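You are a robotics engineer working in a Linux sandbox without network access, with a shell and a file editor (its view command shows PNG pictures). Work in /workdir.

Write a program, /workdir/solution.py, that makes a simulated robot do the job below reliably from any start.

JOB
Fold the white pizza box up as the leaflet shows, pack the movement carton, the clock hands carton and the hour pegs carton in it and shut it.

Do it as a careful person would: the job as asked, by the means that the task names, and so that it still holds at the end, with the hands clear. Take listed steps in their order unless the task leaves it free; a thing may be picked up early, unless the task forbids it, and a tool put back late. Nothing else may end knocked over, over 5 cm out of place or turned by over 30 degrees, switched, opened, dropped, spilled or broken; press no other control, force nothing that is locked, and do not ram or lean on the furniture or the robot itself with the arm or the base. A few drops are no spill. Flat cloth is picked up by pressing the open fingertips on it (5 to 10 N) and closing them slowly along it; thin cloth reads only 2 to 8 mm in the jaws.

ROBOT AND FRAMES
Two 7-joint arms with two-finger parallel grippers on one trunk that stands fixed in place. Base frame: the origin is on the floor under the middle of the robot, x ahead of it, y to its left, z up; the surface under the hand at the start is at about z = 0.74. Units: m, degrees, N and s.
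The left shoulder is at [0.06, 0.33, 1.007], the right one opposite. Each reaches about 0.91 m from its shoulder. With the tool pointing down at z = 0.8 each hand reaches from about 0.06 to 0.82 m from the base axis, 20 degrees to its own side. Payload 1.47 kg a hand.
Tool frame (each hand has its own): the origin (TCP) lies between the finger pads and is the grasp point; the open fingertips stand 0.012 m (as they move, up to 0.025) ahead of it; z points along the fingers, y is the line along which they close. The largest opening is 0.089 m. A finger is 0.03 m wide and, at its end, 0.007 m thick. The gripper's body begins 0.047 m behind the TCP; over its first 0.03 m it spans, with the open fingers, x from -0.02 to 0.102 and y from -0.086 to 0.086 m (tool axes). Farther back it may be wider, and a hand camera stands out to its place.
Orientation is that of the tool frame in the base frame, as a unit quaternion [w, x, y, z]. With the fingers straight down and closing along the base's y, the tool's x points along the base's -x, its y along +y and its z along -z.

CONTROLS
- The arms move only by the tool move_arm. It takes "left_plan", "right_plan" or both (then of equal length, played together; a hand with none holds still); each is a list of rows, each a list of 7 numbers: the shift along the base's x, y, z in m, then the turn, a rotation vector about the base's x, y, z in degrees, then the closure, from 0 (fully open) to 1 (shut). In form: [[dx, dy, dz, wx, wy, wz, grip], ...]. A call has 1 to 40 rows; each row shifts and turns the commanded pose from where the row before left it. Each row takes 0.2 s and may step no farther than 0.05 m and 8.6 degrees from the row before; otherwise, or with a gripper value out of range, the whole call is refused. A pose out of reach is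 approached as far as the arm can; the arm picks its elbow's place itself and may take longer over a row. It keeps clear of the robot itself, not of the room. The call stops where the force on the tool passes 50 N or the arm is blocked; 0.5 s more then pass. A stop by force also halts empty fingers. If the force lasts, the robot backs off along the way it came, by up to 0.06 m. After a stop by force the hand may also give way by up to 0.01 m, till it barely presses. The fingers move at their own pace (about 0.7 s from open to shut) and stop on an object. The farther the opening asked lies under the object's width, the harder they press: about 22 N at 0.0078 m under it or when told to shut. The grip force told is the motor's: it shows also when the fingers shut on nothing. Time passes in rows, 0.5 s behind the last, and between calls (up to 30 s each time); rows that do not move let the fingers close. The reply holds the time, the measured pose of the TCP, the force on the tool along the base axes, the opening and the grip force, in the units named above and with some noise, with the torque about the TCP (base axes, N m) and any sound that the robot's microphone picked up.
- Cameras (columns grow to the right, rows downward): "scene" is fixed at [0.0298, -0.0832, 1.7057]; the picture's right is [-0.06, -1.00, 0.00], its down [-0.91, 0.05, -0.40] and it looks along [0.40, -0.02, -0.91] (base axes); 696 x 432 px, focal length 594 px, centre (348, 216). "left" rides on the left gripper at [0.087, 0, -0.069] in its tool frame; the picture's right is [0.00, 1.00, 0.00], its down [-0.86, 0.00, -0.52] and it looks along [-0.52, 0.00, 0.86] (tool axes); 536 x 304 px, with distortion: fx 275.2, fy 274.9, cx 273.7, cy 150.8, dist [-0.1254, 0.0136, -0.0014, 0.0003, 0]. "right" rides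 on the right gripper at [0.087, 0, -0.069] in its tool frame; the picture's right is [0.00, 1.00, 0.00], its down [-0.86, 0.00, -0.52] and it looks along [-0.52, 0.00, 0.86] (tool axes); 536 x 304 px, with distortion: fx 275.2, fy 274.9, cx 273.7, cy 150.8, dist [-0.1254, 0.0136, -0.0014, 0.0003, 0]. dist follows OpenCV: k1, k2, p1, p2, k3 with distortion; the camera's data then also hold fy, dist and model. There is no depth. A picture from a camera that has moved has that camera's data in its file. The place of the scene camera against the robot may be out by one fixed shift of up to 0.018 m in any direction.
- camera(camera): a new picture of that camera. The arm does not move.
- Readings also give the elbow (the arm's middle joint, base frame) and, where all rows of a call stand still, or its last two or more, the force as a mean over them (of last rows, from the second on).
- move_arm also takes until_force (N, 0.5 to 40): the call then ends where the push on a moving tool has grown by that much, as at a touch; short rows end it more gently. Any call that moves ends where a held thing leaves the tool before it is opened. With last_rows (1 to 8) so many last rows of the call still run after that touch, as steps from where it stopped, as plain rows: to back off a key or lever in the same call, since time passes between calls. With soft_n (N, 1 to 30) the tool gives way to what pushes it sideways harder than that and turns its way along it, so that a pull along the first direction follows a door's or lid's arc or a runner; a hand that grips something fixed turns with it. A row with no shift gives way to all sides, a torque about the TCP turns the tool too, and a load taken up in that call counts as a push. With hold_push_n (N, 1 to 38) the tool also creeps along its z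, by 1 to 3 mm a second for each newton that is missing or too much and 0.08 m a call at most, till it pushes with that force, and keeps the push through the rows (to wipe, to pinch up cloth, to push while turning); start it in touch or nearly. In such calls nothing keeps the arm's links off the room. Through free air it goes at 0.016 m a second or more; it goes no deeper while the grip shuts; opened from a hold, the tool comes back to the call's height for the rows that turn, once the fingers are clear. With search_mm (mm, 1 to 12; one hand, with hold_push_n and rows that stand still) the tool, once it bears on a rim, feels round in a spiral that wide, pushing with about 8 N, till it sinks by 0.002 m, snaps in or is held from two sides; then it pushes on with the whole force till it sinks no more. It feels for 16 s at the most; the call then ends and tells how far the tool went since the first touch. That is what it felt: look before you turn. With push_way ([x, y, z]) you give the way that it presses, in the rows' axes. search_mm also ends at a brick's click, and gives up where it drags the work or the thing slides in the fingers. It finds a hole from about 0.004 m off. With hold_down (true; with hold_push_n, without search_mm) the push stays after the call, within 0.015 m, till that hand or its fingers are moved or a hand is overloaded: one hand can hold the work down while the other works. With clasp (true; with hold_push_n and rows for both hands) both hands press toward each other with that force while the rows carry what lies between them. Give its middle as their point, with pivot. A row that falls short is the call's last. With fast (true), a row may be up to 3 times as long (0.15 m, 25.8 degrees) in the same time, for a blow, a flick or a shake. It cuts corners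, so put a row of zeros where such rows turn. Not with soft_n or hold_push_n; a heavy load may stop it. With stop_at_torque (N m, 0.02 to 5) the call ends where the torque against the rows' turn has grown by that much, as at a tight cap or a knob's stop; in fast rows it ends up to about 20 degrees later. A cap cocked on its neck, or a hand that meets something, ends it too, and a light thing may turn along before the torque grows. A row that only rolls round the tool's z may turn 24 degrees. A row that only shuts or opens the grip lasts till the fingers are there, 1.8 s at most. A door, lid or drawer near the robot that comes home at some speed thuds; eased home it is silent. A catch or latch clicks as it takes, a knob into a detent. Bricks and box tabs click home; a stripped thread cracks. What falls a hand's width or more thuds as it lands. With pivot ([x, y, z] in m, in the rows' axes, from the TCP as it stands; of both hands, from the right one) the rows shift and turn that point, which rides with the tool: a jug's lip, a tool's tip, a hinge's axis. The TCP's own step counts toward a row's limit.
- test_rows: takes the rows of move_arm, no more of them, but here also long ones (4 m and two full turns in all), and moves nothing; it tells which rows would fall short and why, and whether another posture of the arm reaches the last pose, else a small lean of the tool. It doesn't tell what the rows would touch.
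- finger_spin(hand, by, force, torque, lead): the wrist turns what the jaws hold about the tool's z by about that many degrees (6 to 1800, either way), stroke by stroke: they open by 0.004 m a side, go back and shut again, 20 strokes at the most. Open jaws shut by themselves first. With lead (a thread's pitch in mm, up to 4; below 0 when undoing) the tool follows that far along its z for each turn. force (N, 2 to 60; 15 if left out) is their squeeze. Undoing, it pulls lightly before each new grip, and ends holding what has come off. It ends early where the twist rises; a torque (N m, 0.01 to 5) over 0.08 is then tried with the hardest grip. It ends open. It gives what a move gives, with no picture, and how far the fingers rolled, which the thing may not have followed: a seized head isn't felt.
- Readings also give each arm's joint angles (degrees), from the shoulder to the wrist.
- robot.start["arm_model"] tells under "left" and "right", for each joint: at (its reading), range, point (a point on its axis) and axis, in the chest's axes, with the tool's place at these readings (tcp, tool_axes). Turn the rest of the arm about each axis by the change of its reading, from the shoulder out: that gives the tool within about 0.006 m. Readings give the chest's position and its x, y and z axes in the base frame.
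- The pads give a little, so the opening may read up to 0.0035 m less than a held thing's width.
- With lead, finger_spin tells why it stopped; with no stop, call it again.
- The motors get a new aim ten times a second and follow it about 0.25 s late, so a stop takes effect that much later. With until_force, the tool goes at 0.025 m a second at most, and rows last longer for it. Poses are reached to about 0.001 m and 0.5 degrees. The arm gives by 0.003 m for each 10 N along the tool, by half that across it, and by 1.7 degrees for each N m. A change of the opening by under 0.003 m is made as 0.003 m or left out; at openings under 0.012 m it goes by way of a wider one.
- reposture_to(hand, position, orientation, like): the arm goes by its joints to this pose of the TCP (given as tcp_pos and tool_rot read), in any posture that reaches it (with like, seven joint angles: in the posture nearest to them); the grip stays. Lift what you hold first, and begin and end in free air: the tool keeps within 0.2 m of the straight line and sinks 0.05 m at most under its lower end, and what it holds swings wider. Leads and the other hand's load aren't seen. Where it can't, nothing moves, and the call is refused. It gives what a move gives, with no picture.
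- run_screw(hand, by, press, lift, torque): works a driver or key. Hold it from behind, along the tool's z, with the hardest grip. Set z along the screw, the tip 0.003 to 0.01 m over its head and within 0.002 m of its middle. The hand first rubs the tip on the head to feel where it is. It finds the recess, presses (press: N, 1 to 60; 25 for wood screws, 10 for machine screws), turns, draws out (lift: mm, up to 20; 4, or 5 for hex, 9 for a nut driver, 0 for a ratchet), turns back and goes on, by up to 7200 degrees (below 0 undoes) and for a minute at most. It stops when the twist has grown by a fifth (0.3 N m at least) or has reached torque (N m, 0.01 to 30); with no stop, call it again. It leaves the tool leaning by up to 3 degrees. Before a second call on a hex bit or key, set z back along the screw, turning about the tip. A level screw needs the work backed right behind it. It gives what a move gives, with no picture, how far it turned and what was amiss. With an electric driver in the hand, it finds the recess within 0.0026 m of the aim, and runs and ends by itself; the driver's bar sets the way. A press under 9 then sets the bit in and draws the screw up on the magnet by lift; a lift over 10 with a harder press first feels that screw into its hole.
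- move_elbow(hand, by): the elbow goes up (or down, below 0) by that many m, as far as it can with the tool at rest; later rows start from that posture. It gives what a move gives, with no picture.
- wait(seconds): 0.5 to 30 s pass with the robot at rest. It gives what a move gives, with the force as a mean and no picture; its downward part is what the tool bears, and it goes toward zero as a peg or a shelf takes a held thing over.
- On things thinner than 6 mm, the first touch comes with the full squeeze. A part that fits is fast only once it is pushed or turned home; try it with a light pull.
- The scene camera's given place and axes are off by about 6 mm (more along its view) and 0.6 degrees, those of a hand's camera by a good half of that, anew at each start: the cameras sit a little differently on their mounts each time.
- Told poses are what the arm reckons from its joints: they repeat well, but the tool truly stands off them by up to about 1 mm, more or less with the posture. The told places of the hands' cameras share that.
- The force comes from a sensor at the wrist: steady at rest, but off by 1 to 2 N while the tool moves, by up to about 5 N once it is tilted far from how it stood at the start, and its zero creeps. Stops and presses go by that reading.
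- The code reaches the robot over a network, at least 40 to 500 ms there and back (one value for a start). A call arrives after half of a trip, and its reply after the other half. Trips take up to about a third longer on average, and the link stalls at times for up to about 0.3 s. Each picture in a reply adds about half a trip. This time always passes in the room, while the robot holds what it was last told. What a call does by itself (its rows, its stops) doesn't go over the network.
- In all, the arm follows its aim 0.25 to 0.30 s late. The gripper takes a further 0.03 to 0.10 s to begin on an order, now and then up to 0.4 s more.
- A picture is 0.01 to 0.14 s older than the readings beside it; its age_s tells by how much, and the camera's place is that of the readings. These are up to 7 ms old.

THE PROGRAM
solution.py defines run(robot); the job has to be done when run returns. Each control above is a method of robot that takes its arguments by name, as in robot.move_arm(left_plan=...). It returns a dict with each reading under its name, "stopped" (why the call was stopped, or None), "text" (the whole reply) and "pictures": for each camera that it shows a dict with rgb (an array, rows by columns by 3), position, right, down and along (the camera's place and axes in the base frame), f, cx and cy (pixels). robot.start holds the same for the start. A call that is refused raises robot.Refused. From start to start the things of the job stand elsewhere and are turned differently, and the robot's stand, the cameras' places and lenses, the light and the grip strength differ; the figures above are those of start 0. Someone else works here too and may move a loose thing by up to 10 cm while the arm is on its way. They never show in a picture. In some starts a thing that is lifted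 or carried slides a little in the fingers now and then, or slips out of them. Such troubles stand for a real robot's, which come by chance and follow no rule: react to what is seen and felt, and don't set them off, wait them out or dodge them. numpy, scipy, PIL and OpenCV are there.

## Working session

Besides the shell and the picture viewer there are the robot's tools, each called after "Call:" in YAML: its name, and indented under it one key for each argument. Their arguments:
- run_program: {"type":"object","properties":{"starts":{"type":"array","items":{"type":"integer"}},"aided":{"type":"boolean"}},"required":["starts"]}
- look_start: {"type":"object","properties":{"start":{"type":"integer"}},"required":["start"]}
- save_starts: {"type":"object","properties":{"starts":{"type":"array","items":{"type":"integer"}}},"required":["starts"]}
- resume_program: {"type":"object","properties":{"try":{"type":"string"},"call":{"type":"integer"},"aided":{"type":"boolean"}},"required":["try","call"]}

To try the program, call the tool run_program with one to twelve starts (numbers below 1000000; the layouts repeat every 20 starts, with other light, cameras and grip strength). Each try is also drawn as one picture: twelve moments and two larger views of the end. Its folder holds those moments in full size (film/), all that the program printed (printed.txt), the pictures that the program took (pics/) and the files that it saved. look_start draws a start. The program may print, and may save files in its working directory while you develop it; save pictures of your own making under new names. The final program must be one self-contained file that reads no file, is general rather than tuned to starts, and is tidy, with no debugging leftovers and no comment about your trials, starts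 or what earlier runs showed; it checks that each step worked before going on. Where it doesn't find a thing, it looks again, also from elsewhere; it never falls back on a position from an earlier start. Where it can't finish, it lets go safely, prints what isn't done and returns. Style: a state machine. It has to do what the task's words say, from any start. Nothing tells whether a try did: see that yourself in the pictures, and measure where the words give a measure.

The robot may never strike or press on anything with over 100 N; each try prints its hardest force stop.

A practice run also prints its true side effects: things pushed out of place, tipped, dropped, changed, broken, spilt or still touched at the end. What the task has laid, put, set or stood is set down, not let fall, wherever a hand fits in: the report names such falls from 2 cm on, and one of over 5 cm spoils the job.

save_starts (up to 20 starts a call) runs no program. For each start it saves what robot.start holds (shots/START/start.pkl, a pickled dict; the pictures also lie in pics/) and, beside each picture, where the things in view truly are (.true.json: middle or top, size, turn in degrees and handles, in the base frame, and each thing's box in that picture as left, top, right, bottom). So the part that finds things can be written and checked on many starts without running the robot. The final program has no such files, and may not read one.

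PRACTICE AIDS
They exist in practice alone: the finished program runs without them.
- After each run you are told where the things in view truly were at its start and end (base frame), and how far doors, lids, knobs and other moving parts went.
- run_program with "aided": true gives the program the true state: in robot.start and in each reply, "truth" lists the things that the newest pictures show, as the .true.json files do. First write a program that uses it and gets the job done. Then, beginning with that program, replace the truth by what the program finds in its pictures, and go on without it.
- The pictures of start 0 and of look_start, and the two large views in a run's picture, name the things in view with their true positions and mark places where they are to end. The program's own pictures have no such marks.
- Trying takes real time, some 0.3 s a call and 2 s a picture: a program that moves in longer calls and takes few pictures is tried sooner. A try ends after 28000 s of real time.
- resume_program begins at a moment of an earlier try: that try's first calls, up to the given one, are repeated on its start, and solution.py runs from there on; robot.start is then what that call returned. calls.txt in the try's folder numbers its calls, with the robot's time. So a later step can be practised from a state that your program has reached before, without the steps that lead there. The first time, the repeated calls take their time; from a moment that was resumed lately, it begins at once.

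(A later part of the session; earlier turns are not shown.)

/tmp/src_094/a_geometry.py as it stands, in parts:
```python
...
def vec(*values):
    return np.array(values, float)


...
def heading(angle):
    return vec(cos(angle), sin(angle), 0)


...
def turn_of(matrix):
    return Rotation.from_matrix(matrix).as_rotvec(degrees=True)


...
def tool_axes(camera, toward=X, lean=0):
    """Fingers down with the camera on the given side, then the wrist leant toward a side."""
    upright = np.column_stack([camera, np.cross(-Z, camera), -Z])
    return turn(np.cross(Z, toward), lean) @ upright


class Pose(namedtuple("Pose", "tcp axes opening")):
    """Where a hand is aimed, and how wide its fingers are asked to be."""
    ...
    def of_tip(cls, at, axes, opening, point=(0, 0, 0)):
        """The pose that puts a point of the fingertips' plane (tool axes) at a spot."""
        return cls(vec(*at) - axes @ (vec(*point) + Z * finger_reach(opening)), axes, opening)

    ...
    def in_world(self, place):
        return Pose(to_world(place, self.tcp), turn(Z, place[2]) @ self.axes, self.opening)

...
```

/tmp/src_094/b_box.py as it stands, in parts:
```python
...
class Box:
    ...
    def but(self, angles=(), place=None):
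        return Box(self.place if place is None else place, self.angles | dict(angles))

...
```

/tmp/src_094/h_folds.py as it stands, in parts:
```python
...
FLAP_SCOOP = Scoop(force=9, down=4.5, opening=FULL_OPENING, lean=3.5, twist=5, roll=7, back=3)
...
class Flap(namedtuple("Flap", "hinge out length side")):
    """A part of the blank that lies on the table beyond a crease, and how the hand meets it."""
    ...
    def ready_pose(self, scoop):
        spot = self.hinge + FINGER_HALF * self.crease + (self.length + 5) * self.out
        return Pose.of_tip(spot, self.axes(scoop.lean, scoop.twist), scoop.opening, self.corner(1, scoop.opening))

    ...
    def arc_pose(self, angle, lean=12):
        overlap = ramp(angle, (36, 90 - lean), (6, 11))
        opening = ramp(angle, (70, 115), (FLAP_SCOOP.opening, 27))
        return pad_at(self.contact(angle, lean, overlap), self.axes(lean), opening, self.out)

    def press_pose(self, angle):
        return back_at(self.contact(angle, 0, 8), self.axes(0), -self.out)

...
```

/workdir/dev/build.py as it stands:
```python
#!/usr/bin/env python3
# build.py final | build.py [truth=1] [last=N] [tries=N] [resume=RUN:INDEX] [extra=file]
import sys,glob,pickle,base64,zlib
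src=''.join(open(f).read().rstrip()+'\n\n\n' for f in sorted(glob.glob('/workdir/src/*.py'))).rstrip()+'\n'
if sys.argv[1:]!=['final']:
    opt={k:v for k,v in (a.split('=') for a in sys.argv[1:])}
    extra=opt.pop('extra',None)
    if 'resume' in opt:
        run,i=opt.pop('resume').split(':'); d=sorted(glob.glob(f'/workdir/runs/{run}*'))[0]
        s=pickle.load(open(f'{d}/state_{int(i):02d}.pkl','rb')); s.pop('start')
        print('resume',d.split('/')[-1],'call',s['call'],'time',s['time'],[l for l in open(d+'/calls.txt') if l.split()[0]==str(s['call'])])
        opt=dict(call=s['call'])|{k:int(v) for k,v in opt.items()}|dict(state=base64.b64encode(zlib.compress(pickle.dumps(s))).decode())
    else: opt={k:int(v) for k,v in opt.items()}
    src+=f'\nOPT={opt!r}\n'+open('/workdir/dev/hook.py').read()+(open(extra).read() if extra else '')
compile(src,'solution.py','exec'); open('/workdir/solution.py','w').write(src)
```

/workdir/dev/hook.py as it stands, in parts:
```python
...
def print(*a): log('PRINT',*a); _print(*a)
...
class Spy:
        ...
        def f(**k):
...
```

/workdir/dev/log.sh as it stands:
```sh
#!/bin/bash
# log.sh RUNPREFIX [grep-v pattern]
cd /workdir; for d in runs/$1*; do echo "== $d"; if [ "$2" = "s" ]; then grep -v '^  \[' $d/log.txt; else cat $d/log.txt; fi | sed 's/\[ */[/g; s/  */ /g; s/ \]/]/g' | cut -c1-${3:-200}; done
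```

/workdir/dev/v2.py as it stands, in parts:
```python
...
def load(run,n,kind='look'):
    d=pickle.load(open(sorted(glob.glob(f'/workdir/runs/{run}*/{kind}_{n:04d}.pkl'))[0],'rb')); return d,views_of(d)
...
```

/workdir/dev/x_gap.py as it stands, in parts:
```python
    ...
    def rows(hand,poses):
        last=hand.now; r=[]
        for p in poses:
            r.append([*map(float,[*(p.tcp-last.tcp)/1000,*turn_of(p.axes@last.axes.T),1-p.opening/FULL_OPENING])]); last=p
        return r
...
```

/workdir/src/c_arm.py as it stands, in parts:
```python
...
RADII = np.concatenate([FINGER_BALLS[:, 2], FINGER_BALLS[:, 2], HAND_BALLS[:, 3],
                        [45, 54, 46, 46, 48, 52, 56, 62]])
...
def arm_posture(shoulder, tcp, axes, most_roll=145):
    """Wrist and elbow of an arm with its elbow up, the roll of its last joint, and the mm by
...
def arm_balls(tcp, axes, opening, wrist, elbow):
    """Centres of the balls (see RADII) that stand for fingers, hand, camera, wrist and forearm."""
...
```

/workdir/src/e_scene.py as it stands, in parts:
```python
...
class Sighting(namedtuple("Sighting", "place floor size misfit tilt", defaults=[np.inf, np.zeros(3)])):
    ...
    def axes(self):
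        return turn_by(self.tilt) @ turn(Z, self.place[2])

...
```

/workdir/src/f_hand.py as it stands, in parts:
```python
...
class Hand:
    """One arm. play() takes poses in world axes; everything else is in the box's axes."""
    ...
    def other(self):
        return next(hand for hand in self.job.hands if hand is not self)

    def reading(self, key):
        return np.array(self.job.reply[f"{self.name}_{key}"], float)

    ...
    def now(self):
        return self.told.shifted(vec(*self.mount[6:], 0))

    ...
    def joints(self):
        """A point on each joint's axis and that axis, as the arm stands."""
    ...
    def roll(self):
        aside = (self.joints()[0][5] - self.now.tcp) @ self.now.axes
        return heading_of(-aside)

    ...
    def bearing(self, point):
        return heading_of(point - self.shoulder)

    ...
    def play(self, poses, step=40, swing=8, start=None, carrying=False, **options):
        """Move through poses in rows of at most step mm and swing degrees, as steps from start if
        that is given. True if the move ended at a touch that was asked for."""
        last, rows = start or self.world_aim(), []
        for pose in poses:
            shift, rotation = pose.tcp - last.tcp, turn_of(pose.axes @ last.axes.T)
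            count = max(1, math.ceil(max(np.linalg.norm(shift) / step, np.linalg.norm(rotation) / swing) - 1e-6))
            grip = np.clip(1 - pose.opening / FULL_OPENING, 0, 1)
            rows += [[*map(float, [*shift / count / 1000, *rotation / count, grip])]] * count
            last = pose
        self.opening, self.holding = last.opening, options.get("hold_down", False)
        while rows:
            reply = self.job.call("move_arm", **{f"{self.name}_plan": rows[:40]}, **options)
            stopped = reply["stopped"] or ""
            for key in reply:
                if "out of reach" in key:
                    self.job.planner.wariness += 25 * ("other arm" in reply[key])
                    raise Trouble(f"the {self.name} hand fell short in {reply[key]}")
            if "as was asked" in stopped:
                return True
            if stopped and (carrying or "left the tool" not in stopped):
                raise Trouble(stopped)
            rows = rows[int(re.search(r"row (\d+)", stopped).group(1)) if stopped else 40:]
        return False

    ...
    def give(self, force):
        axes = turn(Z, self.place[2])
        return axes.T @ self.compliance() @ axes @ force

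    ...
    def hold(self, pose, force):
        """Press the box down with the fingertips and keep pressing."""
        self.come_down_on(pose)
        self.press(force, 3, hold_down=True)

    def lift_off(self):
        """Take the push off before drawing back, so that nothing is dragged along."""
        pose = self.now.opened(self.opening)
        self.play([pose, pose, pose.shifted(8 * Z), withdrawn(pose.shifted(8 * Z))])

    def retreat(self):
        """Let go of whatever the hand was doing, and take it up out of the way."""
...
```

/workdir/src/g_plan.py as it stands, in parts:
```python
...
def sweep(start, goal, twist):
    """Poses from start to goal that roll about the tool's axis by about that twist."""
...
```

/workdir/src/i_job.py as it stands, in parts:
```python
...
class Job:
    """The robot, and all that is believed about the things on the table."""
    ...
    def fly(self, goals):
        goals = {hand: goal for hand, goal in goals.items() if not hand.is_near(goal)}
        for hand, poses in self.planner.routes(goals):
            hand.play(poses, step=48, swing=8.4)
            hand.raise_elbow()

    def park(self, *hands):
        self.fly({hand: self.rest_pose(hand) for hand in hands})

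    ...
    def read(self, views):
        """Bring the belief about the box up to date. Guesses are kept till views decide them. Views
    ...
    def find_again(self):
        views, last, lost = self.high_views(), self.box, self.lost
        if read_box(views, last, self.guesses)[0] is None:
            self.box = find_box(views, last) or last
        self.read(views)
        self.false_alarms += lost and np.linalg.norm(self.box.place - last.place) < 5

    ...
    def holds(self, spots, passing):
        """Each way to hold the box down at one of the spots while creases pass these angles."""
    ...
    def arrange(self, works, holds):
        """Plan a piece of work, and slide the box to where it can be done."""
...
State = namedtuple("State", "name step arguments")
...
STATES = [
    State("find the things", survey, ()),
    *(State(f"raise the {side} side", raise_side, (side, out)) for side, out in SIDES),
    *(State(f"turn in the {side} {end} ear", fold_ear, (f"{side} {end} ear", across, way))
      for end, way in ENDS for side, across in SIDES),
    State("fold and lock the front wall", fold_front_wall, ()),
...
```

```bash
cd /workdir; for d in runs/07[0-9]* runs/08* runs/095*; do [ -f $d/log.txt ] || continue; awk '/STATE 10.*try 1/{f=1} /FAILED|STATE 11/{f=0} f' $d/log.txt | sed 's/\[ */[/g; s/  */ /g' | awk -v d=${d#runs/} '/PLAN/{p=$(NF-2); m=$3} /flap [0-9-]*\//{match($0,/flap [0-9-]*\/[0-9-]*/); r=r" "substr($0,RSTART+5,RLENGTH-5)} END{if(p)print p, "m"m, r}'; done | sort | awk '{a[$1]=a[$1]" |"$2 $3" "$4} END{for(k in a)print k": "a[k]}' | fold -w 220; for d in runs/093*; do grep -h "press l\|press r\|slide_box" $d/log.txt | head -4 | sed 's/\[ */[/g; s/  */ /g'; done; grep -h "blocked" runs/*/log.txt | grep -v PRINT | sed 's/\[ */[/g; s/  */ /g' | cut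 -c1-130 | tail -12
```

```text
-175.:  |m242/11  |m2451/52  |m2452/53  |m2453/54  |m2453/54  |m2454/55  |m2455/56  |m2455/56  |m2455/56  |m2455/56  |m2456/56  |m2456/56  |m2456/56  |m2457/57  |m2459/60 
-155.:  |m2351/52  |m2412/14  |m2450/52  |m2451/50  |m2451/52  |m2452/51  |m2452/52  |m2453/50  |m2453/54  |m2454/53  |m2454/54  |m2454/54  |m2454/54  |m2454/54  |m2454/55  |m2454/55  |m2455/54  |m2455/54  |m2455/54  |m2
455/55  |m2455/55  |m2455/55  |m2455/56 
 [38] 71 press l[-0.9 0. 3.4] F[0.6 -1.4 5.2] w81
 [39] 73 press l[-1.7 -0. 3.1] F[-0.3 -1.3 13.6] w82
 [40] 74 press l[-1.6 -0. 3. ] F[-0.8 -0.1 16.7] w83 mean 16
 [41] 76 slide_box l[3.2 -36.9 -1.1] F[0.5 5.4 12.4] w83
 [35] 80 press l[0.1 -0. 2.8] F[-0.5 0.2 6.3] w81
 [36] 82 press l[-0.7 -0.2 2.5] F[0.6 -0.3 12.9] w82
 [37] 83 press l[-0.6 -0.1 2.3] F[-1.1 0.5 17.3] w83 mean 16
 [38] 86 slide_box l[4.8 -78.3 -4.7] F[-0.6 2.7 7.1] w82
 [37] 77 press l[-0.8 -0. 1. ] F[0.8 -0.4 5. ] w81
 [38] 80 press l[-1.1 -0. 0.4] F[-0.1 0.4 14.8] w82
 [39] 81 press l[-1.3 -0. 0.3] F[-0.1 0.2 17.2] w83 mean 16
 [40] 83 slide_box l[-35.1 0.2 -0.1] F[6.9 0.3 15.5] w82
[24] 42.9 up | r tip[-138.6 17.3 26.8] err[0. 0. 0.] rot0.0 F[-3. 0.7 -2. ] w61.6 STOP stopped in row 2 (right hand): the arm was 
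[26] 43.8 up | r tip[-139.4 17.5 26. ] err[0. 0. 0.] rot0.0 F[-2.3 0.9 -2.1] w61.6 STOP stopped in row 2 (right hand): the arm was
[28] 44.7 up | r tip[-139.9 17.6 25.6] err[0. 0. 0.] rot0.0 F[-2.2 0.4 -2.3] w61.6 STOP stopped in row 2 (right hand): the arm was
[30] 45.7 up | r tip[-140.1 17.5 25.2] err[0. 0. 0.] rot0.0 F[-3.1 0.7 -1.7] w61.6 STOP stopped in row 2 (right hand): the arm was
 [321] 733 press l[1. -178.2 6.2] F[-0.1 0.8 1.8] w0 mean 29 STOP stopped in row 3 (left hand): the arm was blocked (hand on somet
 [359] 787 press l[-0.3 -177.5 5.7] F[-1.1 1. 1.7] w0 mean 29 STOP stopped in row 3 (left hand): the arm was blocked (hand on some
 [368] 804 press l[0.1 -178. 5.8] F[-1.4 1. 1.6] w0 mean 29 STOP stopped in row 3 (left hand): the arm was blocked (hand on someth
 [377] 820 press l[1. -176.7 5.7] F[-1.3 0.9 1.5] w0 mean 29 STOP stopped in row 3 (left hand): the arm was blocked (hand on somet
 [405] 873 press l[-0.5 -177.8 5.8] F[-1.4 0.9 1.5] w0 mean 29 STOP stopped in row 3 (left hand): the arm was blocked (hand on som
 [414] 890 press l[0.5 -178.2 5.7] F[-1.6 0.9 1.8] w0 mean 29 STOP stopped in row 3 (left hand): the arm was blocked (hand on some
```

```bash
cd /workdir; cat > dev/x_lim.py <<'E'
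def _probe(job):
    import random
    # blocked limit
    h=job.hands[0]
    works=job.works([Flap(-92*X-247*Y,-X,39.4,s) for s in (1,-1)],lambda f:[f.ready_pose(FLAP_SCOOP),f.arc_pose(50),f.arc_pose(100),f.press_pose(15),f.press_pose(150)])
    job.box=job.box.but(place=(417,-221,15.8))
    job.find_again()
    plan=job.arrange(works,job.holds([(x,y) for y in (-215,-180) for x in (35,0)],[{'near wing':a} for a in (60,100,125,155)]))
    h=plan.hold.hand
    for F in (22,25,27,29,31):
        try:
            job.fly({h:plan.hold.poses[0].in_world(job.box.place)})
            h.hold(plan.hold.poses[1],F)
            print('F',F,'ok give',h.give(F*Z),np.linalg.norm(h.give(F*Z)),h.force, h.reading('joint angles'))
            h.lift_off()
        except Trouble as t:
            print('F',F,'blocked give',h.give(F*Z),np.linalg.norm(h.give(F*Z))); h.retreat()
    job.park(*job.hands)
    # trunk
    rng=np.random.default_rng(1); out=[]
    for h in job.hands:
        start=Pose.of_tip((400,100*h.side,150),tool_axes(heading(h.bearing(vec(400,100*h.side,0)))),0)
        job.park(h.other); job.fly({h:start})
        for i in range(70):
            tip=vec(rng.uniform(170,300),rng.uniform(-170,170),rng.choice([20,125]))
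            lean=rng.choice([0,12,24,35]); way=heading(rng.uniform(90,270))
            goal=Pose.of_tip(tip,tool_axes(heading(h.bearing(tip)+rng.uniform(-140,140)),way,lean),0)
            twist=h.roll()-arm_posture(h.shoulder,*goal[:2])[2]
            poses=sweep(h.now,goal,twist); last=h.now; rows=[]
            if len(poses)>40: continue
            for p in poses:
                rows.append([*map(float,[*(p.tcp-last.tcp)/1000,*turn_of(p.axes@last.axes.T),1])]); last=p
            rep=job.robot.r.test_rows(**{h.name+'_plan':rows})
            out.append((h.name,h.shoulder,[tuple(p) for p in poses],{k:v for k,v in rep.items() if k not in('truth','pictures')}))
    pickle.dump(out,open('trunk.pkl','wb'))
    print(out[0][3]['text'][:600])
    return True
STATES[:]=[STATES[0]]*8+[State('raise the near wing',_probe,())]
E
python3 dev/build.py resume=095_start79:8 extra=dev/x_lim.py
```

```text
resume 095_start79 call 338 time 743.4 ['338 743.4 s move_arm\n']
```

Call:
resume_program:
  try: "095_start79"
  call: 348
  aided: true

```text
start 79: the program ran to its end; ended at 919 s after 197 calls; force stops 0; side effects: none; picture: runs/096_start79/film.png
truly, at the start (base frame, m): white pizza box middle [0.515, -0.295, 0.741], turned -167.0 degrees; movement carton middle [0.62, 0.063, 0.763], turned 107.0 degrees; white pizza box inside top [0.515, -0.297, 0.743], turned -167.0 degrees; clock hands carton middle [0.538, 0.039, 0.76], turned 107.0 degrees; hour pegs carton middle [0.466, 0.017, 0.761], turned 107.0 degrees; white pizza box right back ear middle [0.422, -0.435, 0.741], turned to 0.0 degrees (shut 90.0, open 0.0); white pizza box back wall middle [0.54, -0.409, 0.741], turned to -0.0 degrees (shut 90.0, open 0.0); white pizza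 box right side middle [0.396, -0.322, 0.741], turned to 0.0 degrees (shut 90.0, open 0.0); white pizza box right lid wing middle [0.457, -0.544, 0.741], turned to 0.0 degrees (shut 90.0, open 0.0); order goods board middle [0.543, 0.04, 0.746], turned 107.0 degrees; white pizza box lid middle [0.564, -0.517, 0.741], turned to 0.0 degrees (shut 90.0, open 0.0); white pizza box left back ear middle [0.658, -0.382, 0.741], turned to 0.0 degrees (shut 90.0, open 0.0); white pizza box right front ear middle [0.371, -0.207, 0.741], turned to -0.0 degrees (shut 90.0, open 0.0); white pizza box inner wall middle [0.477, -0.128, 0.741], turned to 0.0 degrees (shut 90.0, open 0.0); white pizza box front wall middle [0.489, -0.182, 0.741], turned to -0.0 degrees (shut 90.0, open 0.0); white pizza box left side middle [0.633, -0.269, 0.741], turned to 0.0 degrees (shut 90.0, open 0.0)
truly, at the end (base frame, m): white pizza box middle [0.414, -0.221, 0.742], turned -164.0 degrees; movement carton middle [0.62, 0.063, 0.763], turned 107.0 degrees; white pizza box inside top [0.415, -0.223, 0.743], turned -164.0 degrees; clock hands carton middle [0.538, 0.039, 0.76], turned 107.0 degrees; hour pegs carton middle [0.466, 0.017, 0.761], turned 107.0 degrees; white pizza box wall top middle [0.391, -0.136, 0.791], turned to 90.6 degrees (shut 90.0, open 0.0); white pizza box front wall middle [0.39, -0.133, 0.766], turned to 89.4 degrees (shut 90.0, open 0.0); white pizza box left side middle [0.508, -0.195, 0.766], turned to 89.3 degrees (shut 90.0, open 0.0); white pizza box right side middle [0.321, -0.247, 0.766], turned to 89.7 degrees (shut 90.0, open 0.0); order goods board middle [0.543, 0.04, 0.746], turned 107.0 degrees; white pizza box left back ear middle [0.505, -0.288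, 0.766], turned to 87.7 degrees (shut 90.0, open 0.0); white pizza box right back ear middle [0.372, -0.325, 0.766], turned to 88.4 degrees (shut 90.0, open 0.0); white pizza box back wall middle [0.446, -0.333, 0.742], turned to -0.0 degrees (shut 90.0, open 0.0); green cloth middle [0.582, 0.329, 0.757], its own corners [[0.541, 0.444, 0.741], [0.57, 0.353, 0.74], [0.698, 0.233, 0.741], [0.517, 0.293, 0.741]], 25% lying open; white pizza box lid middle [0.476, -0.44, 0.741], turned to 0.0 degrees (shut 90.0, open 0.0); white pizza box left lid wing middle [0.583, -0.413, 0.742], turned to 0.1 degrees (shut 90.0, open 0.0)
truly, parts that move: white pizza box right back ear turns from 90 (shut) to 0 (open) degrees: 0 at the start, -33.4 to 155.1 on the way, 88.4 at the end; white pizza box back wall turns from 90 (shut) to 0 (open) degrees: -0 at the start, -0.3 to -0 on the way, -0 at the end; white pizza box right side turns from 90 (shut) to 0 (open) degrees: 0 at the start, 0 to 147.8 on the way, 89.7 at the end; white pizza box right lid wing turns from 90 (shut) to 0 (open) degrees: 0 at the start, 0 to 0.1 on the way, 0.1 at the end; white pizza box lid turns from 90 (shut) to 0 (open) degrees: 0 at the start, 0 to 0.2 on the way, 0 at the end; white pizza box left back ear turns from 90 (shut) to 0 (open) degrees: 0 at the start, -35.7 to 153.7 on the way, 87.7 at the end; white pizza box right front ear turns from 90 (shut) to 0 (open) degrees: -0 at the start, -33.5 to 150.2 on the way, 89.6 at the end; white pizza box inner wall turns from 90 (shut) to 0 (open) degrees: 0 at the start, 0 to 110.1 on the way, 88.6 at the end
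F 22 ok give [ 2.9 -6.1 23.7] 24.68755837058594 [-1.2  3.8 21.9] [  49.1   68.8   17.2   61.    -9.4   16.5 -105.4]
F 25 ok give [ 3.3 -6.9 26.9] 27.959792044606456 [-1.4  3.4 24.8] [  47.8   69.    18.9   61.6  -12.4   15.4 -103.8]
F 27 ok give [ 3.5 -7.4 28.9] 30.089072758197766 [-1.6  3.2 26.5] [  47.2   69.3   19.9   61.4  -15.2   15.9 -102. ]
F 29 ok give [ 3.9 -7.9 31. ] 32.21128740814616 [-1.8  5.6 29.5] [  46.1   70.    21.8   60.6  -17.6   16.6 -101.4]
F 31 blocked give [ 4.  -8.4 33.1] 34.35173304515521
every row is in reach
The box is folded, packed and shut.
```

```bash
cd /workdir/dev; export OMP_NUM_THREADS=1 OPENBLAS_NUM_THREADS=1; python3 - <<'E'
import pickle,re,glob,numpy as np
src=''.join(open(f).read() for f in sorted(glob.glob('/workdir/src/[abc]*.py'))); exec(src)
np.set_printoptions(precision=0,suppress=True,linewidth=200)
out=pickle.load(open('/workdir/runs/096_start79/trunk.pkl','rb'))
import collections
print(len(out),collections.Counter(re.sub(r'[\d.]+','N',o[3]['text'])[:110] for o in out).most_common(8))
rows=[]
for name,sh,poses,rep in out:
    t=rep['text']; m=re.search(r"row (\d+)[^;]*robot's body",t)
    first=re.search(r"row (\d+)",t)
    tcp,axes,op=map(np.array,zip(*poses)); w,e,roll,slack=arm_posture(sh,tcp,axes)
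    b=arm_balls(tcp,axes,op,w,e)
    g=(np.linalg.norm(b[...,:2],axis=-1)-RADII)
    if m and first and first.group(1)==m.group(1):
        k=int(m.group(1))-1; j=g[k].argmin(); print('BODY',name,'gap',g[k].min().round(),'prev',g[k-1].min().round(),'ball',j,b[k,j],'slack',slack[k].round())
    elif not first: rows.append((g.min(),name,b.reshape(-1,3)[g.argmin()],g.argmin()%len(RADII),slack.min()))
for r in sorted(rows,key=lambda r:r[0])[:12]: print('OK',r)
E
```

```text
140 [('every row is in reach', 133), ('left hand would fall short: row N (row N: the arm would meet the other arm; short by N m and N degrees; no cle', 2), ("left hand would fall short: row N (row N: the arm would meet the robot's body; short by N m and N degrees; no ", 1), ('left hand would fall short: row N, N, N (row N: the arm would meet the other arm; short by N m and N degrees; ', 1), ("left hand would fall short: row N, N, N, N (row N: the arm would meet the robot's body; short by N m and N deg", 1), ('right hand would fall short: row N (row N: the arm would meet the other arm; short by N m and N degrees; no cl', 1), ("right hand would fall short: row N, N (row N: the arm would meet the robot's body; short by N m and N degrees;", 1)]
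BODY left gap 213.0 prev 221.0 ball 12 [176. 192. 257.] slack -49.0
BODY left gap 148.0 prev 157.0 ball 13 [135. 116. 150.] slack -66.0
BODY right gap 247.0 prev 241.0 ball 15 [ 113. -269.  364.] slack -67.0
OK (np.float64(-1.841088124767019), 'right', array([ 38., -20., 251.]), np.int64(15), np.float64(127.16932058182266))
OK (np.float64(6.067985092059715), 'left', array([ 45.,  30., 232.]), np.int64(12), np.float64(55.278705144902915))
OK (np.float64(24.155637909109856), 'right', array([ 27., -64., 351.]), np.int64(15), np.float64(90.49822437008561))
OK (np.float64(29.282332541014668), 'right', array([ 74.,  -8., 248.]), np.int64(15), np.float64(105.03910842255561))
OK (np.float64(33.671678180008485), 'left', array([ 87.,  -8., 280.]), np.int64(16), np.float64(27.561226343089004))
OK (np.float64(36.498575606883136), 'left', array([ 89., -14., 360.]), np.int64(16), np.float64(38.76223072042836))
OK (np.float64(38.91561651059695), 'right', array([ 83.,  15., 190.]), np.int64(15), np.float64(77.10576588315699))
OK (np.float64(44.42545367306674), 'right', array([ 89.,  11., 234.]), np.int64(15), np.float64(35.01245741778001))
OK (np.float64(47.65310871084887), 'right', array([ 89., -25., 268.]), np.int64(15), np.float64(29.007775689876837))
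OK (np.float64(48.23726893815065), 'right', array([ 64., -67., 261.]), np.int64(15), np.float64(99.35293353358009))
OK (np.float64(49.92456291762154), 'left', array([103., -12., 362.]), np.int64(16), np.float64(66.1093378974166))
OK (np.float64(50.265912985811326), 'left', array([101., -24., 275.]), np.int64(16), np.float64(76.19718216631267))
```

```bash
cd /workdir; dev/log.sh 095_start80 x 200 | awk '/STATE 2/{f=1} /STATE 3.*try 2/{f=0} f' | grep -v "get_under\|press\|overbend\|lift_flap\|lower_to\|touch_down\|come_down" | tail -12; ls runs/095_start80/film; python3 - <<'E'
import pickle
s=pickle.load(open('/workdir/runs/095_start80/state_03.pkl','rb'))
st=s['start']; print(st['chest position'],st['chest axes']); 
for n in('left',): 
    m=st['arm_model'][n]; print(m['range'],m['point'])
E
```

```text
 [140] 269 check r[151.6 -0.6 124.9] F[-0.5 0.1 0.] w0
 LOOK 141 seen 0.95 lead 4 moved [-0.8 0.2 -0.6] err -0.4 4.4 0.41 fs 53/52 ffe 0/0 fbe 0/0
 LOOK 143 seen 0.87 lead 28 moved [0.2 -1.4 -0.2] err -0.3 3.0 0.16 fs 53/52 ffe -1/0 fbe 1/0
 [156] 304 check r[150.4 -0.8 124.6] F[-0.3 0. -0.2] w0
 LOOK 157 seen 0.90 lead 6 moved [1. 0.5 -0.1] err 0.7 3.6 0.04 fs 87/86 ffe -35/-12 fbe -35/-12
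 [158] 309 lift_off l[-66.7 109.6 124.1] F[0.2 -0.4 0.1] w0
 DONE 158
STATE 3 turn in the near front ear try 1 call 158 t 309 13:52:14
 PLAN margin 24 box [365.3 -140.3 7.1] work left cam0 lean0@-180 [-65. 63. 23.] hold right cam-0 lean12@-90 [40. -50. 4.] 0.0s
 [160] 318 fly l[-124.4 97.8 125.1] F[0.1 -0.2 0.1] w0 left hand out of reach, approached as far as the arm can=row 18 (row 18: the arm would meet the robot's body; short by 0.004 m and 8.0 degrees)
PRINT turn in the near front ear: the left hand fell short in row 18 (row 18: the arm would meet the robot's body; short by 0.004 m and 8.0 degrees)
FAILED turn in the near front ear
00_0s.png
01_22s.png
02_46s.png
03_65s.png
04_83s.png
05_109s.png
06_143s.png
07_174s.png
08_204s.png
09_239s.png
10_282s.png
11_328s.png
[0.0001, 0.0002, 1.0069] [[1.0, 0.0004, 0.0], [-0.0004, 1.0, 0.0], [0.0, 0.0, 1.0]]
[[-175.0, 175.0], [-116.0, 118.0], [-175.0, 175.0], [-3.0, 181.0], [-175.0, 175.0], [-95.0, 178.0], [-175.0, 175.0]] [[0.06, 0.33, 0.0], [0.06, 0.33, 0.0], [-0.0107, 0.3862, 0.2787], [0.0352, 0.3662, 0.2944], [0.3538, 0.2205, 0.319], [0.3538, 0.2205, 0.319], [0.4224, 0.1877, 0.222]]
```

View /workdir/runs/095_start80/film.png

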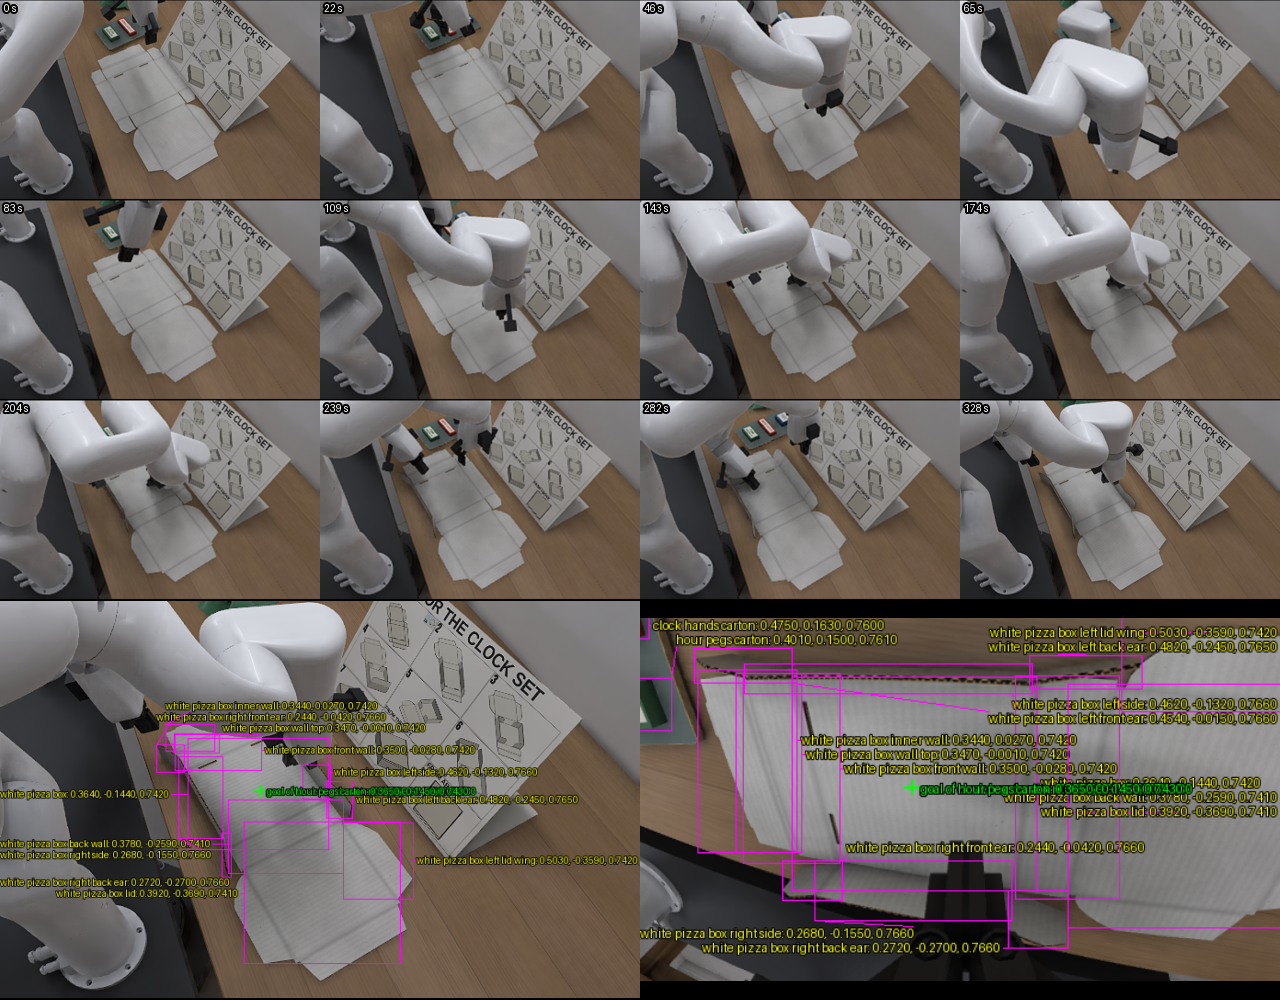

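```bash
cd /workdir; cat > dev/x_lim.py <<'E'
def _probe(job):
    h=job.hands[0]
    print('joints',h.reading('joint angles')); print(h.joints()[0]); print('model',arm_posture(h.shoulder,*h.now[:2])); print('other',h.other.joints()[0])
    print('scene cam',job.robot.r.camera(camera='scene')['pictures']['scene']['position'])
    for nm,ax in (('x',X),('y',Y),('z',Z)):
        for s in (1,-1):
            print('turn',nm,s,job.robot.r.test_rows(left_plan=[[0,0,0,*map(float,ax*s*5),1]]*4)['text'][:330])
            print('shift',nm,s,job.robot.r.test_rows(left_plan=[[*map(float,ax*s*0.015),0,0,0,1]]*4)['text'][:130])
    return True
STATES[:]=[STATES[0]]*3+[State('raise the near wing',_probe,())]
E
python3 dev/build.py resume=095_start80:3 extra=dev/x_lim.py
```

```text
resume 095_start80 call 158 time 309.0 ['158 309.0 s move_arm\n']
```

Call:
resume_program:
  try: "095_start80"
  call: 160

```text
start 80: the program ran to its end; ended at 320 s after 13 calls; force stops 0; side effects: none; picture: runs/097_start80/film.png
truly, at the start (base frame, m): white pizza box middle [0.423, -0.136, 0.741], turned -174.0 degrees; movement carton middle [0.559, 0.179, 0.763], turned 100.0 degrees; white pizza box inside top [0.423, -0.138, 0.743], turned -174.0 degrees; clock hands carton middle [0.475, 0.163, 0.76], turned 100.0 degrees; hour pegs carton middle [0.401, 0.15, 0.761], turned 100.0 degrees; white pizza box back wall middle [0.436, -0.252, 0.741], turned to -0.0 degrees (shut 90.0, open 0.0); white pizza box left side middle [0.543, -0.123, 0.741], turned to 0.0 degrees (shut 90.0, open 0.0); box folding leaflet middle [0.672, -0.198, 0.873], turned -84.0 degrees; white pizza box front wall middle [0.41, -0.021, 0.741], turned to -0.0 degrees (shut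 90.0, open 0.0); white pizza box right side middle [0.303, -0.15, 0.741], turned to 0.0 degrees (shut 90.0, open 0.0); white pizza box left back ear middle [0.556, -0.238, 0.741], turned to 0.0 degrees (shut 90.0, open 0.0); white pizza box wall top middle [0.407, 0.007, 0.741], turned to -0.0 degrees (shut 90.0, open 0.0); white pizza box right back ear middle [0.316, -0.265, 0.741], turned to 0.0 degrees (shut 90.0, open 0.0); white pizza box left front ear middle [0.53, -0.006, 0.741], turned to -0.0 degrees (shut 90.0, open 0.0); white pizza box inner wall middle [0.404, 0.034, 0.741], turned to 0.0 degrees (shut 90.0, open 0.0); white pizza box right front ear middle [0.29, -0.033, 0.741], turned to -0.0 degrees (shut 90.0, open 0.0)
truly, at the end (base frame, m): white pizza box middle [0.364, -0.144, 0.742], turned -173.0 degrees; movement carton middle [0.559, 0.179, 0.763], turned 100.0 degrees; white pizza box inside top [0.365, -0.145, 0.743], turned -173.0 degrees; clock hands carton middle [0.475, 0.163, 0.76], turned 100.0 degrees; hour pegs carton middle [0.401, 0.15, 0.761], turned 100.0 degrees; white pizza box right front ear middle [0.244, -0.042, 0.766], turned to -20.6 degrees (shut 90.0, open 0.0); white pizza box left back ear middle [0.482, -0.245, 0.765], turned to -12.2 degrees (shut 90.0, open 0.0); white pizza box left side middle [0.462, -0.132, 0.766], turned to 85.8 degrees (shut 90.0, open 0.0); white pizza box back wall middle [0.378, -0.259, 0.741], turned to -0.0 degrees (shut 90.0, open 0.0); white pizza box right side middle [0.268, -0.155, 0.766], turned to 88.1 degrees (shut 90.0, open 0.0); white pizza box right back ear middle [0.272, -0.27, 0.766], turned to -20.6 degrees (shut 90.0, open 0.0); white pizza box front wall middle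 [0.35, -0.028, 0.742], turned to 0.0 degrees (shut 90.0, open 0.0); white pizza box wall top middle [0.347, -0.001, 0.742], turned to -0.0 degrees (shut 90.0, open 0.0); white pizza box inner wall middle [0.344, 0.027, 0.742], turned to -0.0 degrees (shut 90.0, open 0.0); white pizza box lid middle [0.392, -0.369, 0.741], turned to -0.0 degrees (shut 90.0, open 0.0); white pizza box left lid wing middle [0.503, -0.359, 0.742], turned to 0.0 degrees (shut 90.0, open 0.0)
truly, parts that move: white pizza box back wall turns from 90 (shut) to 0 (open) degrees: -0 at the start, -0 to -0 on the way, -0 at the end; white pizza box left side turns from 90 (shut) to 0 (open) degrees: 0 at the start, 0 to 146.5 on the way, 85.8 at the end; white pizza box front wall turns from 90 (shut) to 0 (open) degrees: -0 at the start, -0 to -0 on the way, 0 at the end; white pizza box right side turns from 90 (shut) to 0 (open) degrees: 0 at the start, 0 to 149.8 on the way, 88.1 at the end; white pizza box left back ear turns from 90 (shut) to 0 (open) degrees: 0 at the start, -27.9 to 0 on the way, -12.2 at the end; white pizza box wall top turns from 90 (shut) to 0 (open) degrees: -0 at the start, -0 to -0 on the way, -0 at the end; white pizza box right back ear turns from 90 (shut) to 0 (open) degrees: 0 at the start, -42.1 to 0 on the way, -20.6 at the end; white pizza box left front ear turns from 90 (shut) to 0 (open) degrees: -0 at the start, -27.9 to -0 on the way, -12.2 at the end
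joints [ -49.8  -73.9   77.8  115.7 -109.5  -79.5  175.4]
[[  60.1  330.2  266.9]
 [  60.1  330.2  266.9]
 [-121.6  115.2  348.1]
 [ -80.5   84.4  358.8]
 [ 236.8  -58.5  406.4]
 [ 236.8  -58.5  406.4]
 [ 187.7  -48.4  293.8]]
model (array([144.7,  29.7, 379. ]), array([ 63.9, 316.8, 564.3]), np.float64(56.717320812224436), np.float64(171.6852625248157))
other [[  60.1 -329.8  266.9]
 [  60.1 -329.8  266.9]
 [  -5.8 -328.5  552.4]
 [  44.2 -317.4  563.8]
 [ 346.1 -262.9  392.9]
 [ 346.1 -262.9  392.9]
 [ 419.3 -244.7  295.5]]
scene cam [ 0.2 -0.7  1.6]
turn x 1 left hand would fall short: row 1, 2, 3, 4 (row 1: the arm would meet the robot's body; short by 0.0 m and 5.0 degrees; another posture of the arm reaches the last pose)
shift x 1 every row is in reach
turn x -1 every row is in reach
shift x -1 left hand would fall short: row 1, 2, 3, 4 (row 1: the arm would meet the robot's body; short by 0.012 m and 0.0 degrees; another 
turn y 1 every row is in reach
shift y 1 left hand would fall short: row 2 (row 2: the arm would meet the robot's body; short by 0.005 m and 0.0 degrees; another posture o
turn y -1 left hand would fall short: row 1, 2, 3, 4 (row 1: the arm would meet the robot's body; short by 0.0 m and 4.0 degrees; another posture of the arm reaches the last pose)
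shift y -1 left hand would fall short: row 1, 2, 3, 4 (row 1: the arm would meet the robot's body; short by 0.014 m and 0.0 degrees; another 
turn z 1 left hand would fall short: row 1, 2, 3, 4 (row 1: the arm would meet the robot's body; short by 0.0 m and 5.0 degrees; another posture of the arm reaches the last pose)
shift z 1 left hand would fall short: row 2, 3, 4 (row 2: the arm would meet the robot's body; short by 0.014 m and 0.0 degrees; another pos
turn z -1 every row is in reach
shift z -1 every row is in reach
The box is folded, packed and shut.
```

```bash
cd /workdir; grep -a "PLAN" runs/095_start80/log.txt | head -4 | sed 's/\[ */[/g; s/  */ /g'; sed -n 158,162p runs/095_start80/calls.txt; cat > dev/x_lim.py <<'E'
_play=Hand.play
def _p(self,poses,**k):
    if k.get('step')==48:
        print(self.name,'joints',self.reading('joint angles'),'roll',round(self.roll()),'n',len(poses))
        for i in range(0,len(poses),2):
            _play(self,poses[i:i+2],**k); p=self.now; m=arm_posture(self.shoulder,*p[:2])
            print(' ',p.tcp.round(),self.reading('joint angles').round(),'roll',round(self.roll()),'model',round(m[2]),'slack',round(m[3]))
        return False
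    return _play(self,poses,**k)
Hand.play=_p
_look=Job.look
def _l(self,*h): raise SystemExit
Job.look=_l
_run=run
def run(robot):
    try: _run(robot)
    except SystemExit: pass
E
python3 dev/build.py resume=095_start80:3 tries=1 extra=dev/x_lim.py
```

```text
 PLAN margin 24 box [407.8 -137.6 7.8] work left cam-90 lean0@-180 [-69. 0. 23.] hold right cam30 lean35@-60 [40. 0. 7.] 0.2s
 PLAN margin 24 box [409.1 -136.8 7.5] -> [368. -140. 8.] work right cam90 lean0@-180 [69. 0. 23.] hold left cam-150 lean35@120 [-20. 35. 7.] 0.7s
 PLAN margin 24 box [365.7 -140.4 7.6] work right cam90 lean0@-180 [69. 0. 23.] hold left cam-150 lean35@120 [-20. 35. 7.] 0.1s
 PLAN margin 24 box [365.3 -140.3 7.1] work left cam0 lean0@-180 [-65. 63. 23.] hold right cam-0 lean12@-90 [40. -50. 4.] 0.0s
158 309.0 s move_arm
159 314.1 s move_arm
160 318.4 s move_arm
161 320.4 s move_arm
162 322.4 s move_arm
resume 095_start80 call 158 time 309.0 ['158 309.0 s move_arm\n']
```

Call:
resume_program:
  try: "095_start80"
  call: 158

```text
start 80: the program ran to its end; ended at 328 s after 16 calls; force stops 0; side effects: none; picture: runs/098_start80/film.png
truly, at the start (base frame, m): white pizza box middle [0.423, -0.136, 0.741], turned -174.0 degrees; movement carton middle [0.559, 0.179, 0.763], turned 100.0 degrees; white pizza box inside top [0.423, -0.138, 0.743], turned -174.0 degrees; clock hands carton middle [0.475, 0.163, 0.76], turned 100.0 degrees; hour pegs carton middle [0.401, 0.15, 0.761], turned 100.0 degrees; white pizza box back wall middle [0.436, -0.252, 0.741], turned to -0.0 degrees (shut 90.0, open 0.0); white pizza box left side middle [0.543, -0.123, 0.741], turned to 0.0 degrees (shut 90.0, open 0.0); box folding leaflet middle [0.672, -0.198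, 0.873], turned -84.0 degrees; white pizza box front wall middle [0.41, -0.021, 0.741], turned to -0.0 degrees (shut 90.0, open 0.0); white pizza box right side middle [0.303, -0.15, 0.741], turned to 0.0 degrees (shut 90.0, open 0.0); white pizza box left back ear middle [0.556, -0.238, 0.741], turned to 0.0 degrees (shut 90.0, open 0.0); white pizza box wall top middle [0.407, 0.007, 0.741], turned to -0.0 degrees (shut 90.0, open 0.0); white pizza box right back ear middle [0.316, -0.265, 0.741], turned to 0.0 degrees (shut 90.0, open 0.0); white pizza box left front ear middle [0.53, -0.006, 0.741], turned to -0.0 degrees (shut 90.0, open 0.0); white pizza box inner wall middle [0.404, 0.034, 0.741], turned to 0.0 degrees (shut 90.0, open 0.0); white pizza box right front ear middle [0.29, -0.033, 0.741], turned to -0.0 degrees (shut 90.0, open 0.0)
truly, at the end (base frame, m): white pizza box middle [0.364, -0.144, 0.742], turned -173.0 degrees; movement carton middle [0.559, 0.179, 0.763], turned 100.0 degrees; white pizza box inside top [0.365, -0.145, 0.743], turned -173.0 degrees; clock hands carton middle [0.475, 0.163, 0.76], turned 100.0 degrees; hour pegs carton middle [0.401, 0.15, 0.761], turned 100.0 degrees; white pizza box right front ear middle [0.244, -0.042, 0.766], turned to -20.6 degrees (shut 90.0, open 0.0); white pizza box left back ear middle [0.482, -0.245, 0.765], turned to -12.2 degrees (shut 90.0, open 0.0); white pizza box left side middle [0.462, -0.132, 0.766], turned to 85.8 degrees (shut 90.0, open 0.0); white pizza box back wall middle [0.378, -0.259, 0.741], turned to -0.0 degrees (shut 90.0, open 0.0); white pizza box right side middle [0.268, -0.155, 0.766], turned to 88.1 degrees (shut 90.0, open 0.0); white pizza box front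 wall middle [0.35, -0.028, 0.742], turned to 0.0 degrees (shut 90.0, open 0.0); white pizza box right back ear middle [0.272, -0.27, 0.766], turned to -20.6 degrees (shut 90.0, open 0.0); white pizza box wall top middle [0.347, -0.001, 0.742], turned to -0.0 degrees (shut 90.0, open 0.0); white pizza box inner wall middle [0.344, 0.027, 0.742], turned to -0.0 degrees (shut 90.0, open 0.0); white pizza box lid middle [0.392, -0.369, 0.741], turned to -0.0 degrees (shut 90.0, open 0.0); white pizza box left lid wing middle [0.503, -0.359, 0.742], turned to 0.0 degrees (shut 90.0, open 0.0)
truly, parts that move: white pizza box back wall turns from 90 (shut) to 0 (open) degrees: -0 at the start, -0 to -0 on the way, -0 at the end; white pizza box left side turns from 90 (shut) to 0 (open) degrees: 0 at the start, 0 to 146.5 on the way, 85.8 at the end; white pizza box front wall turns from 90 (shut) to 0 (open) degrees: -0 at the start, -0 to -0 on the way, 0 at the end; white pizza box right side turns from 90 (shut) to 0 (open) degrees: 0 at the start, 0 to 149.8 on the way, 88.1 at the end; white pizza box left back ear turns from 90 (shut) to 0 (open) degrees: 0 at the start, -27.9 to 0 on the way, -12.2 at the end; white pizza box wall top turns from 90 (shut) to 0 (open) degrees: -0 at the start, -0 to -0 on the way, -0 at the end; white pizza box right back ear turns from 90 (shut) to 0 (open) degrees: 0 at the start, -42.1 to 0 on the way, -20.6 at the end; white pizza box left front ear turns from 90 (shut) to 0 (open) degrees: -0 at the start, -27.9 to -0 on the way, -12.2 at the end
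right joints [  5.5  11.6  20.  116.8  -5.2  52.7 -68.7] roll 68 n 14
  [ 506. -129.  149.] [  5.   9.  20. 120.  -3.  52. -64.] roll 64 model 66 slack 158
  [ 489. -146.  149.] [  4.   5.  18. 125.   1.  49. -53.] roll 53 model 52 slack 185
  [ 473. -161.  149.] [  3.   1.  17. 130.   6.  49. -43.] roll 43 model 40 slack 198
  [ 456. -177.  149.] [  2.  -4.  16. 135.  11.  48. -33.] roll 34 model 27 slack 195
  [ 440. -192.  149.] [  1.  -7.  15. 139.  14.  47. -23.] roll 23 model 15 slack 180
  [ 423. -207.  149.] [ -0. -11.  14. 143.  18.  48. -14.] roll 14 model 3 slack 162
  [ 415. -215.  149.] [ -1. -13.  13. 145.  20.  49.  -9.] roll 9 model -3 slack 150
left joints [  -6.7   -8.9   61.6  136.6 -158.8  -13.4   76.1] roll 76 n 21
  [273. -31. 145.] [ -16.  -11.   70.  136. -154.  -16.   80.] roll 80 model -72 slack 65
  [268. -34. 144.] [ -27.  -17.   80.  134. -144.  -21.   88.] roll 88 model -55 slack 76
  [260. -37. 145.] [ -34.  -25.   84.  131. -135.  -30.   97.] roll 97 model -38 slack 91
  [254. -41. 146.] [ -37.  -34.   85.  130. -128.  -37.  110.] roll 110 model -20 slack 103
  [248. -45. 147.] [ -41.  -41.   85.  126. -124.  -46.  123.] roll 124 model -4 slack 118
  [240. -48. 146.] [ -43.  -49.   85.  123. -122.  -54.  140.] roll 139 model 14 slack 133
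  [235. -52. 148.] [ -46.  -54.   86.  119. -121.  -60.  157.] roll 157 model 31 slack 151
  [227. -55. 147.] [ -47.  -60.   85.  116. -119.  -67.  173.] roll 174 model 49 slack 164
turn in the near front ear: the left hand fell short in row 2 (row 2: the arm would meet the robot's body; short by 0.004 m and 8.0 degrees)
Not done: turn in the near front ear, turn in the far front ear, turn in the near back ear, turn in the far back ear, fold and lock the front wall, raise the near wing, raise the far wing, raise the lid's flap, pack the first carton, pack the second carton, pack the third carton, crease the back wall, shut the lid, take the hands away
```

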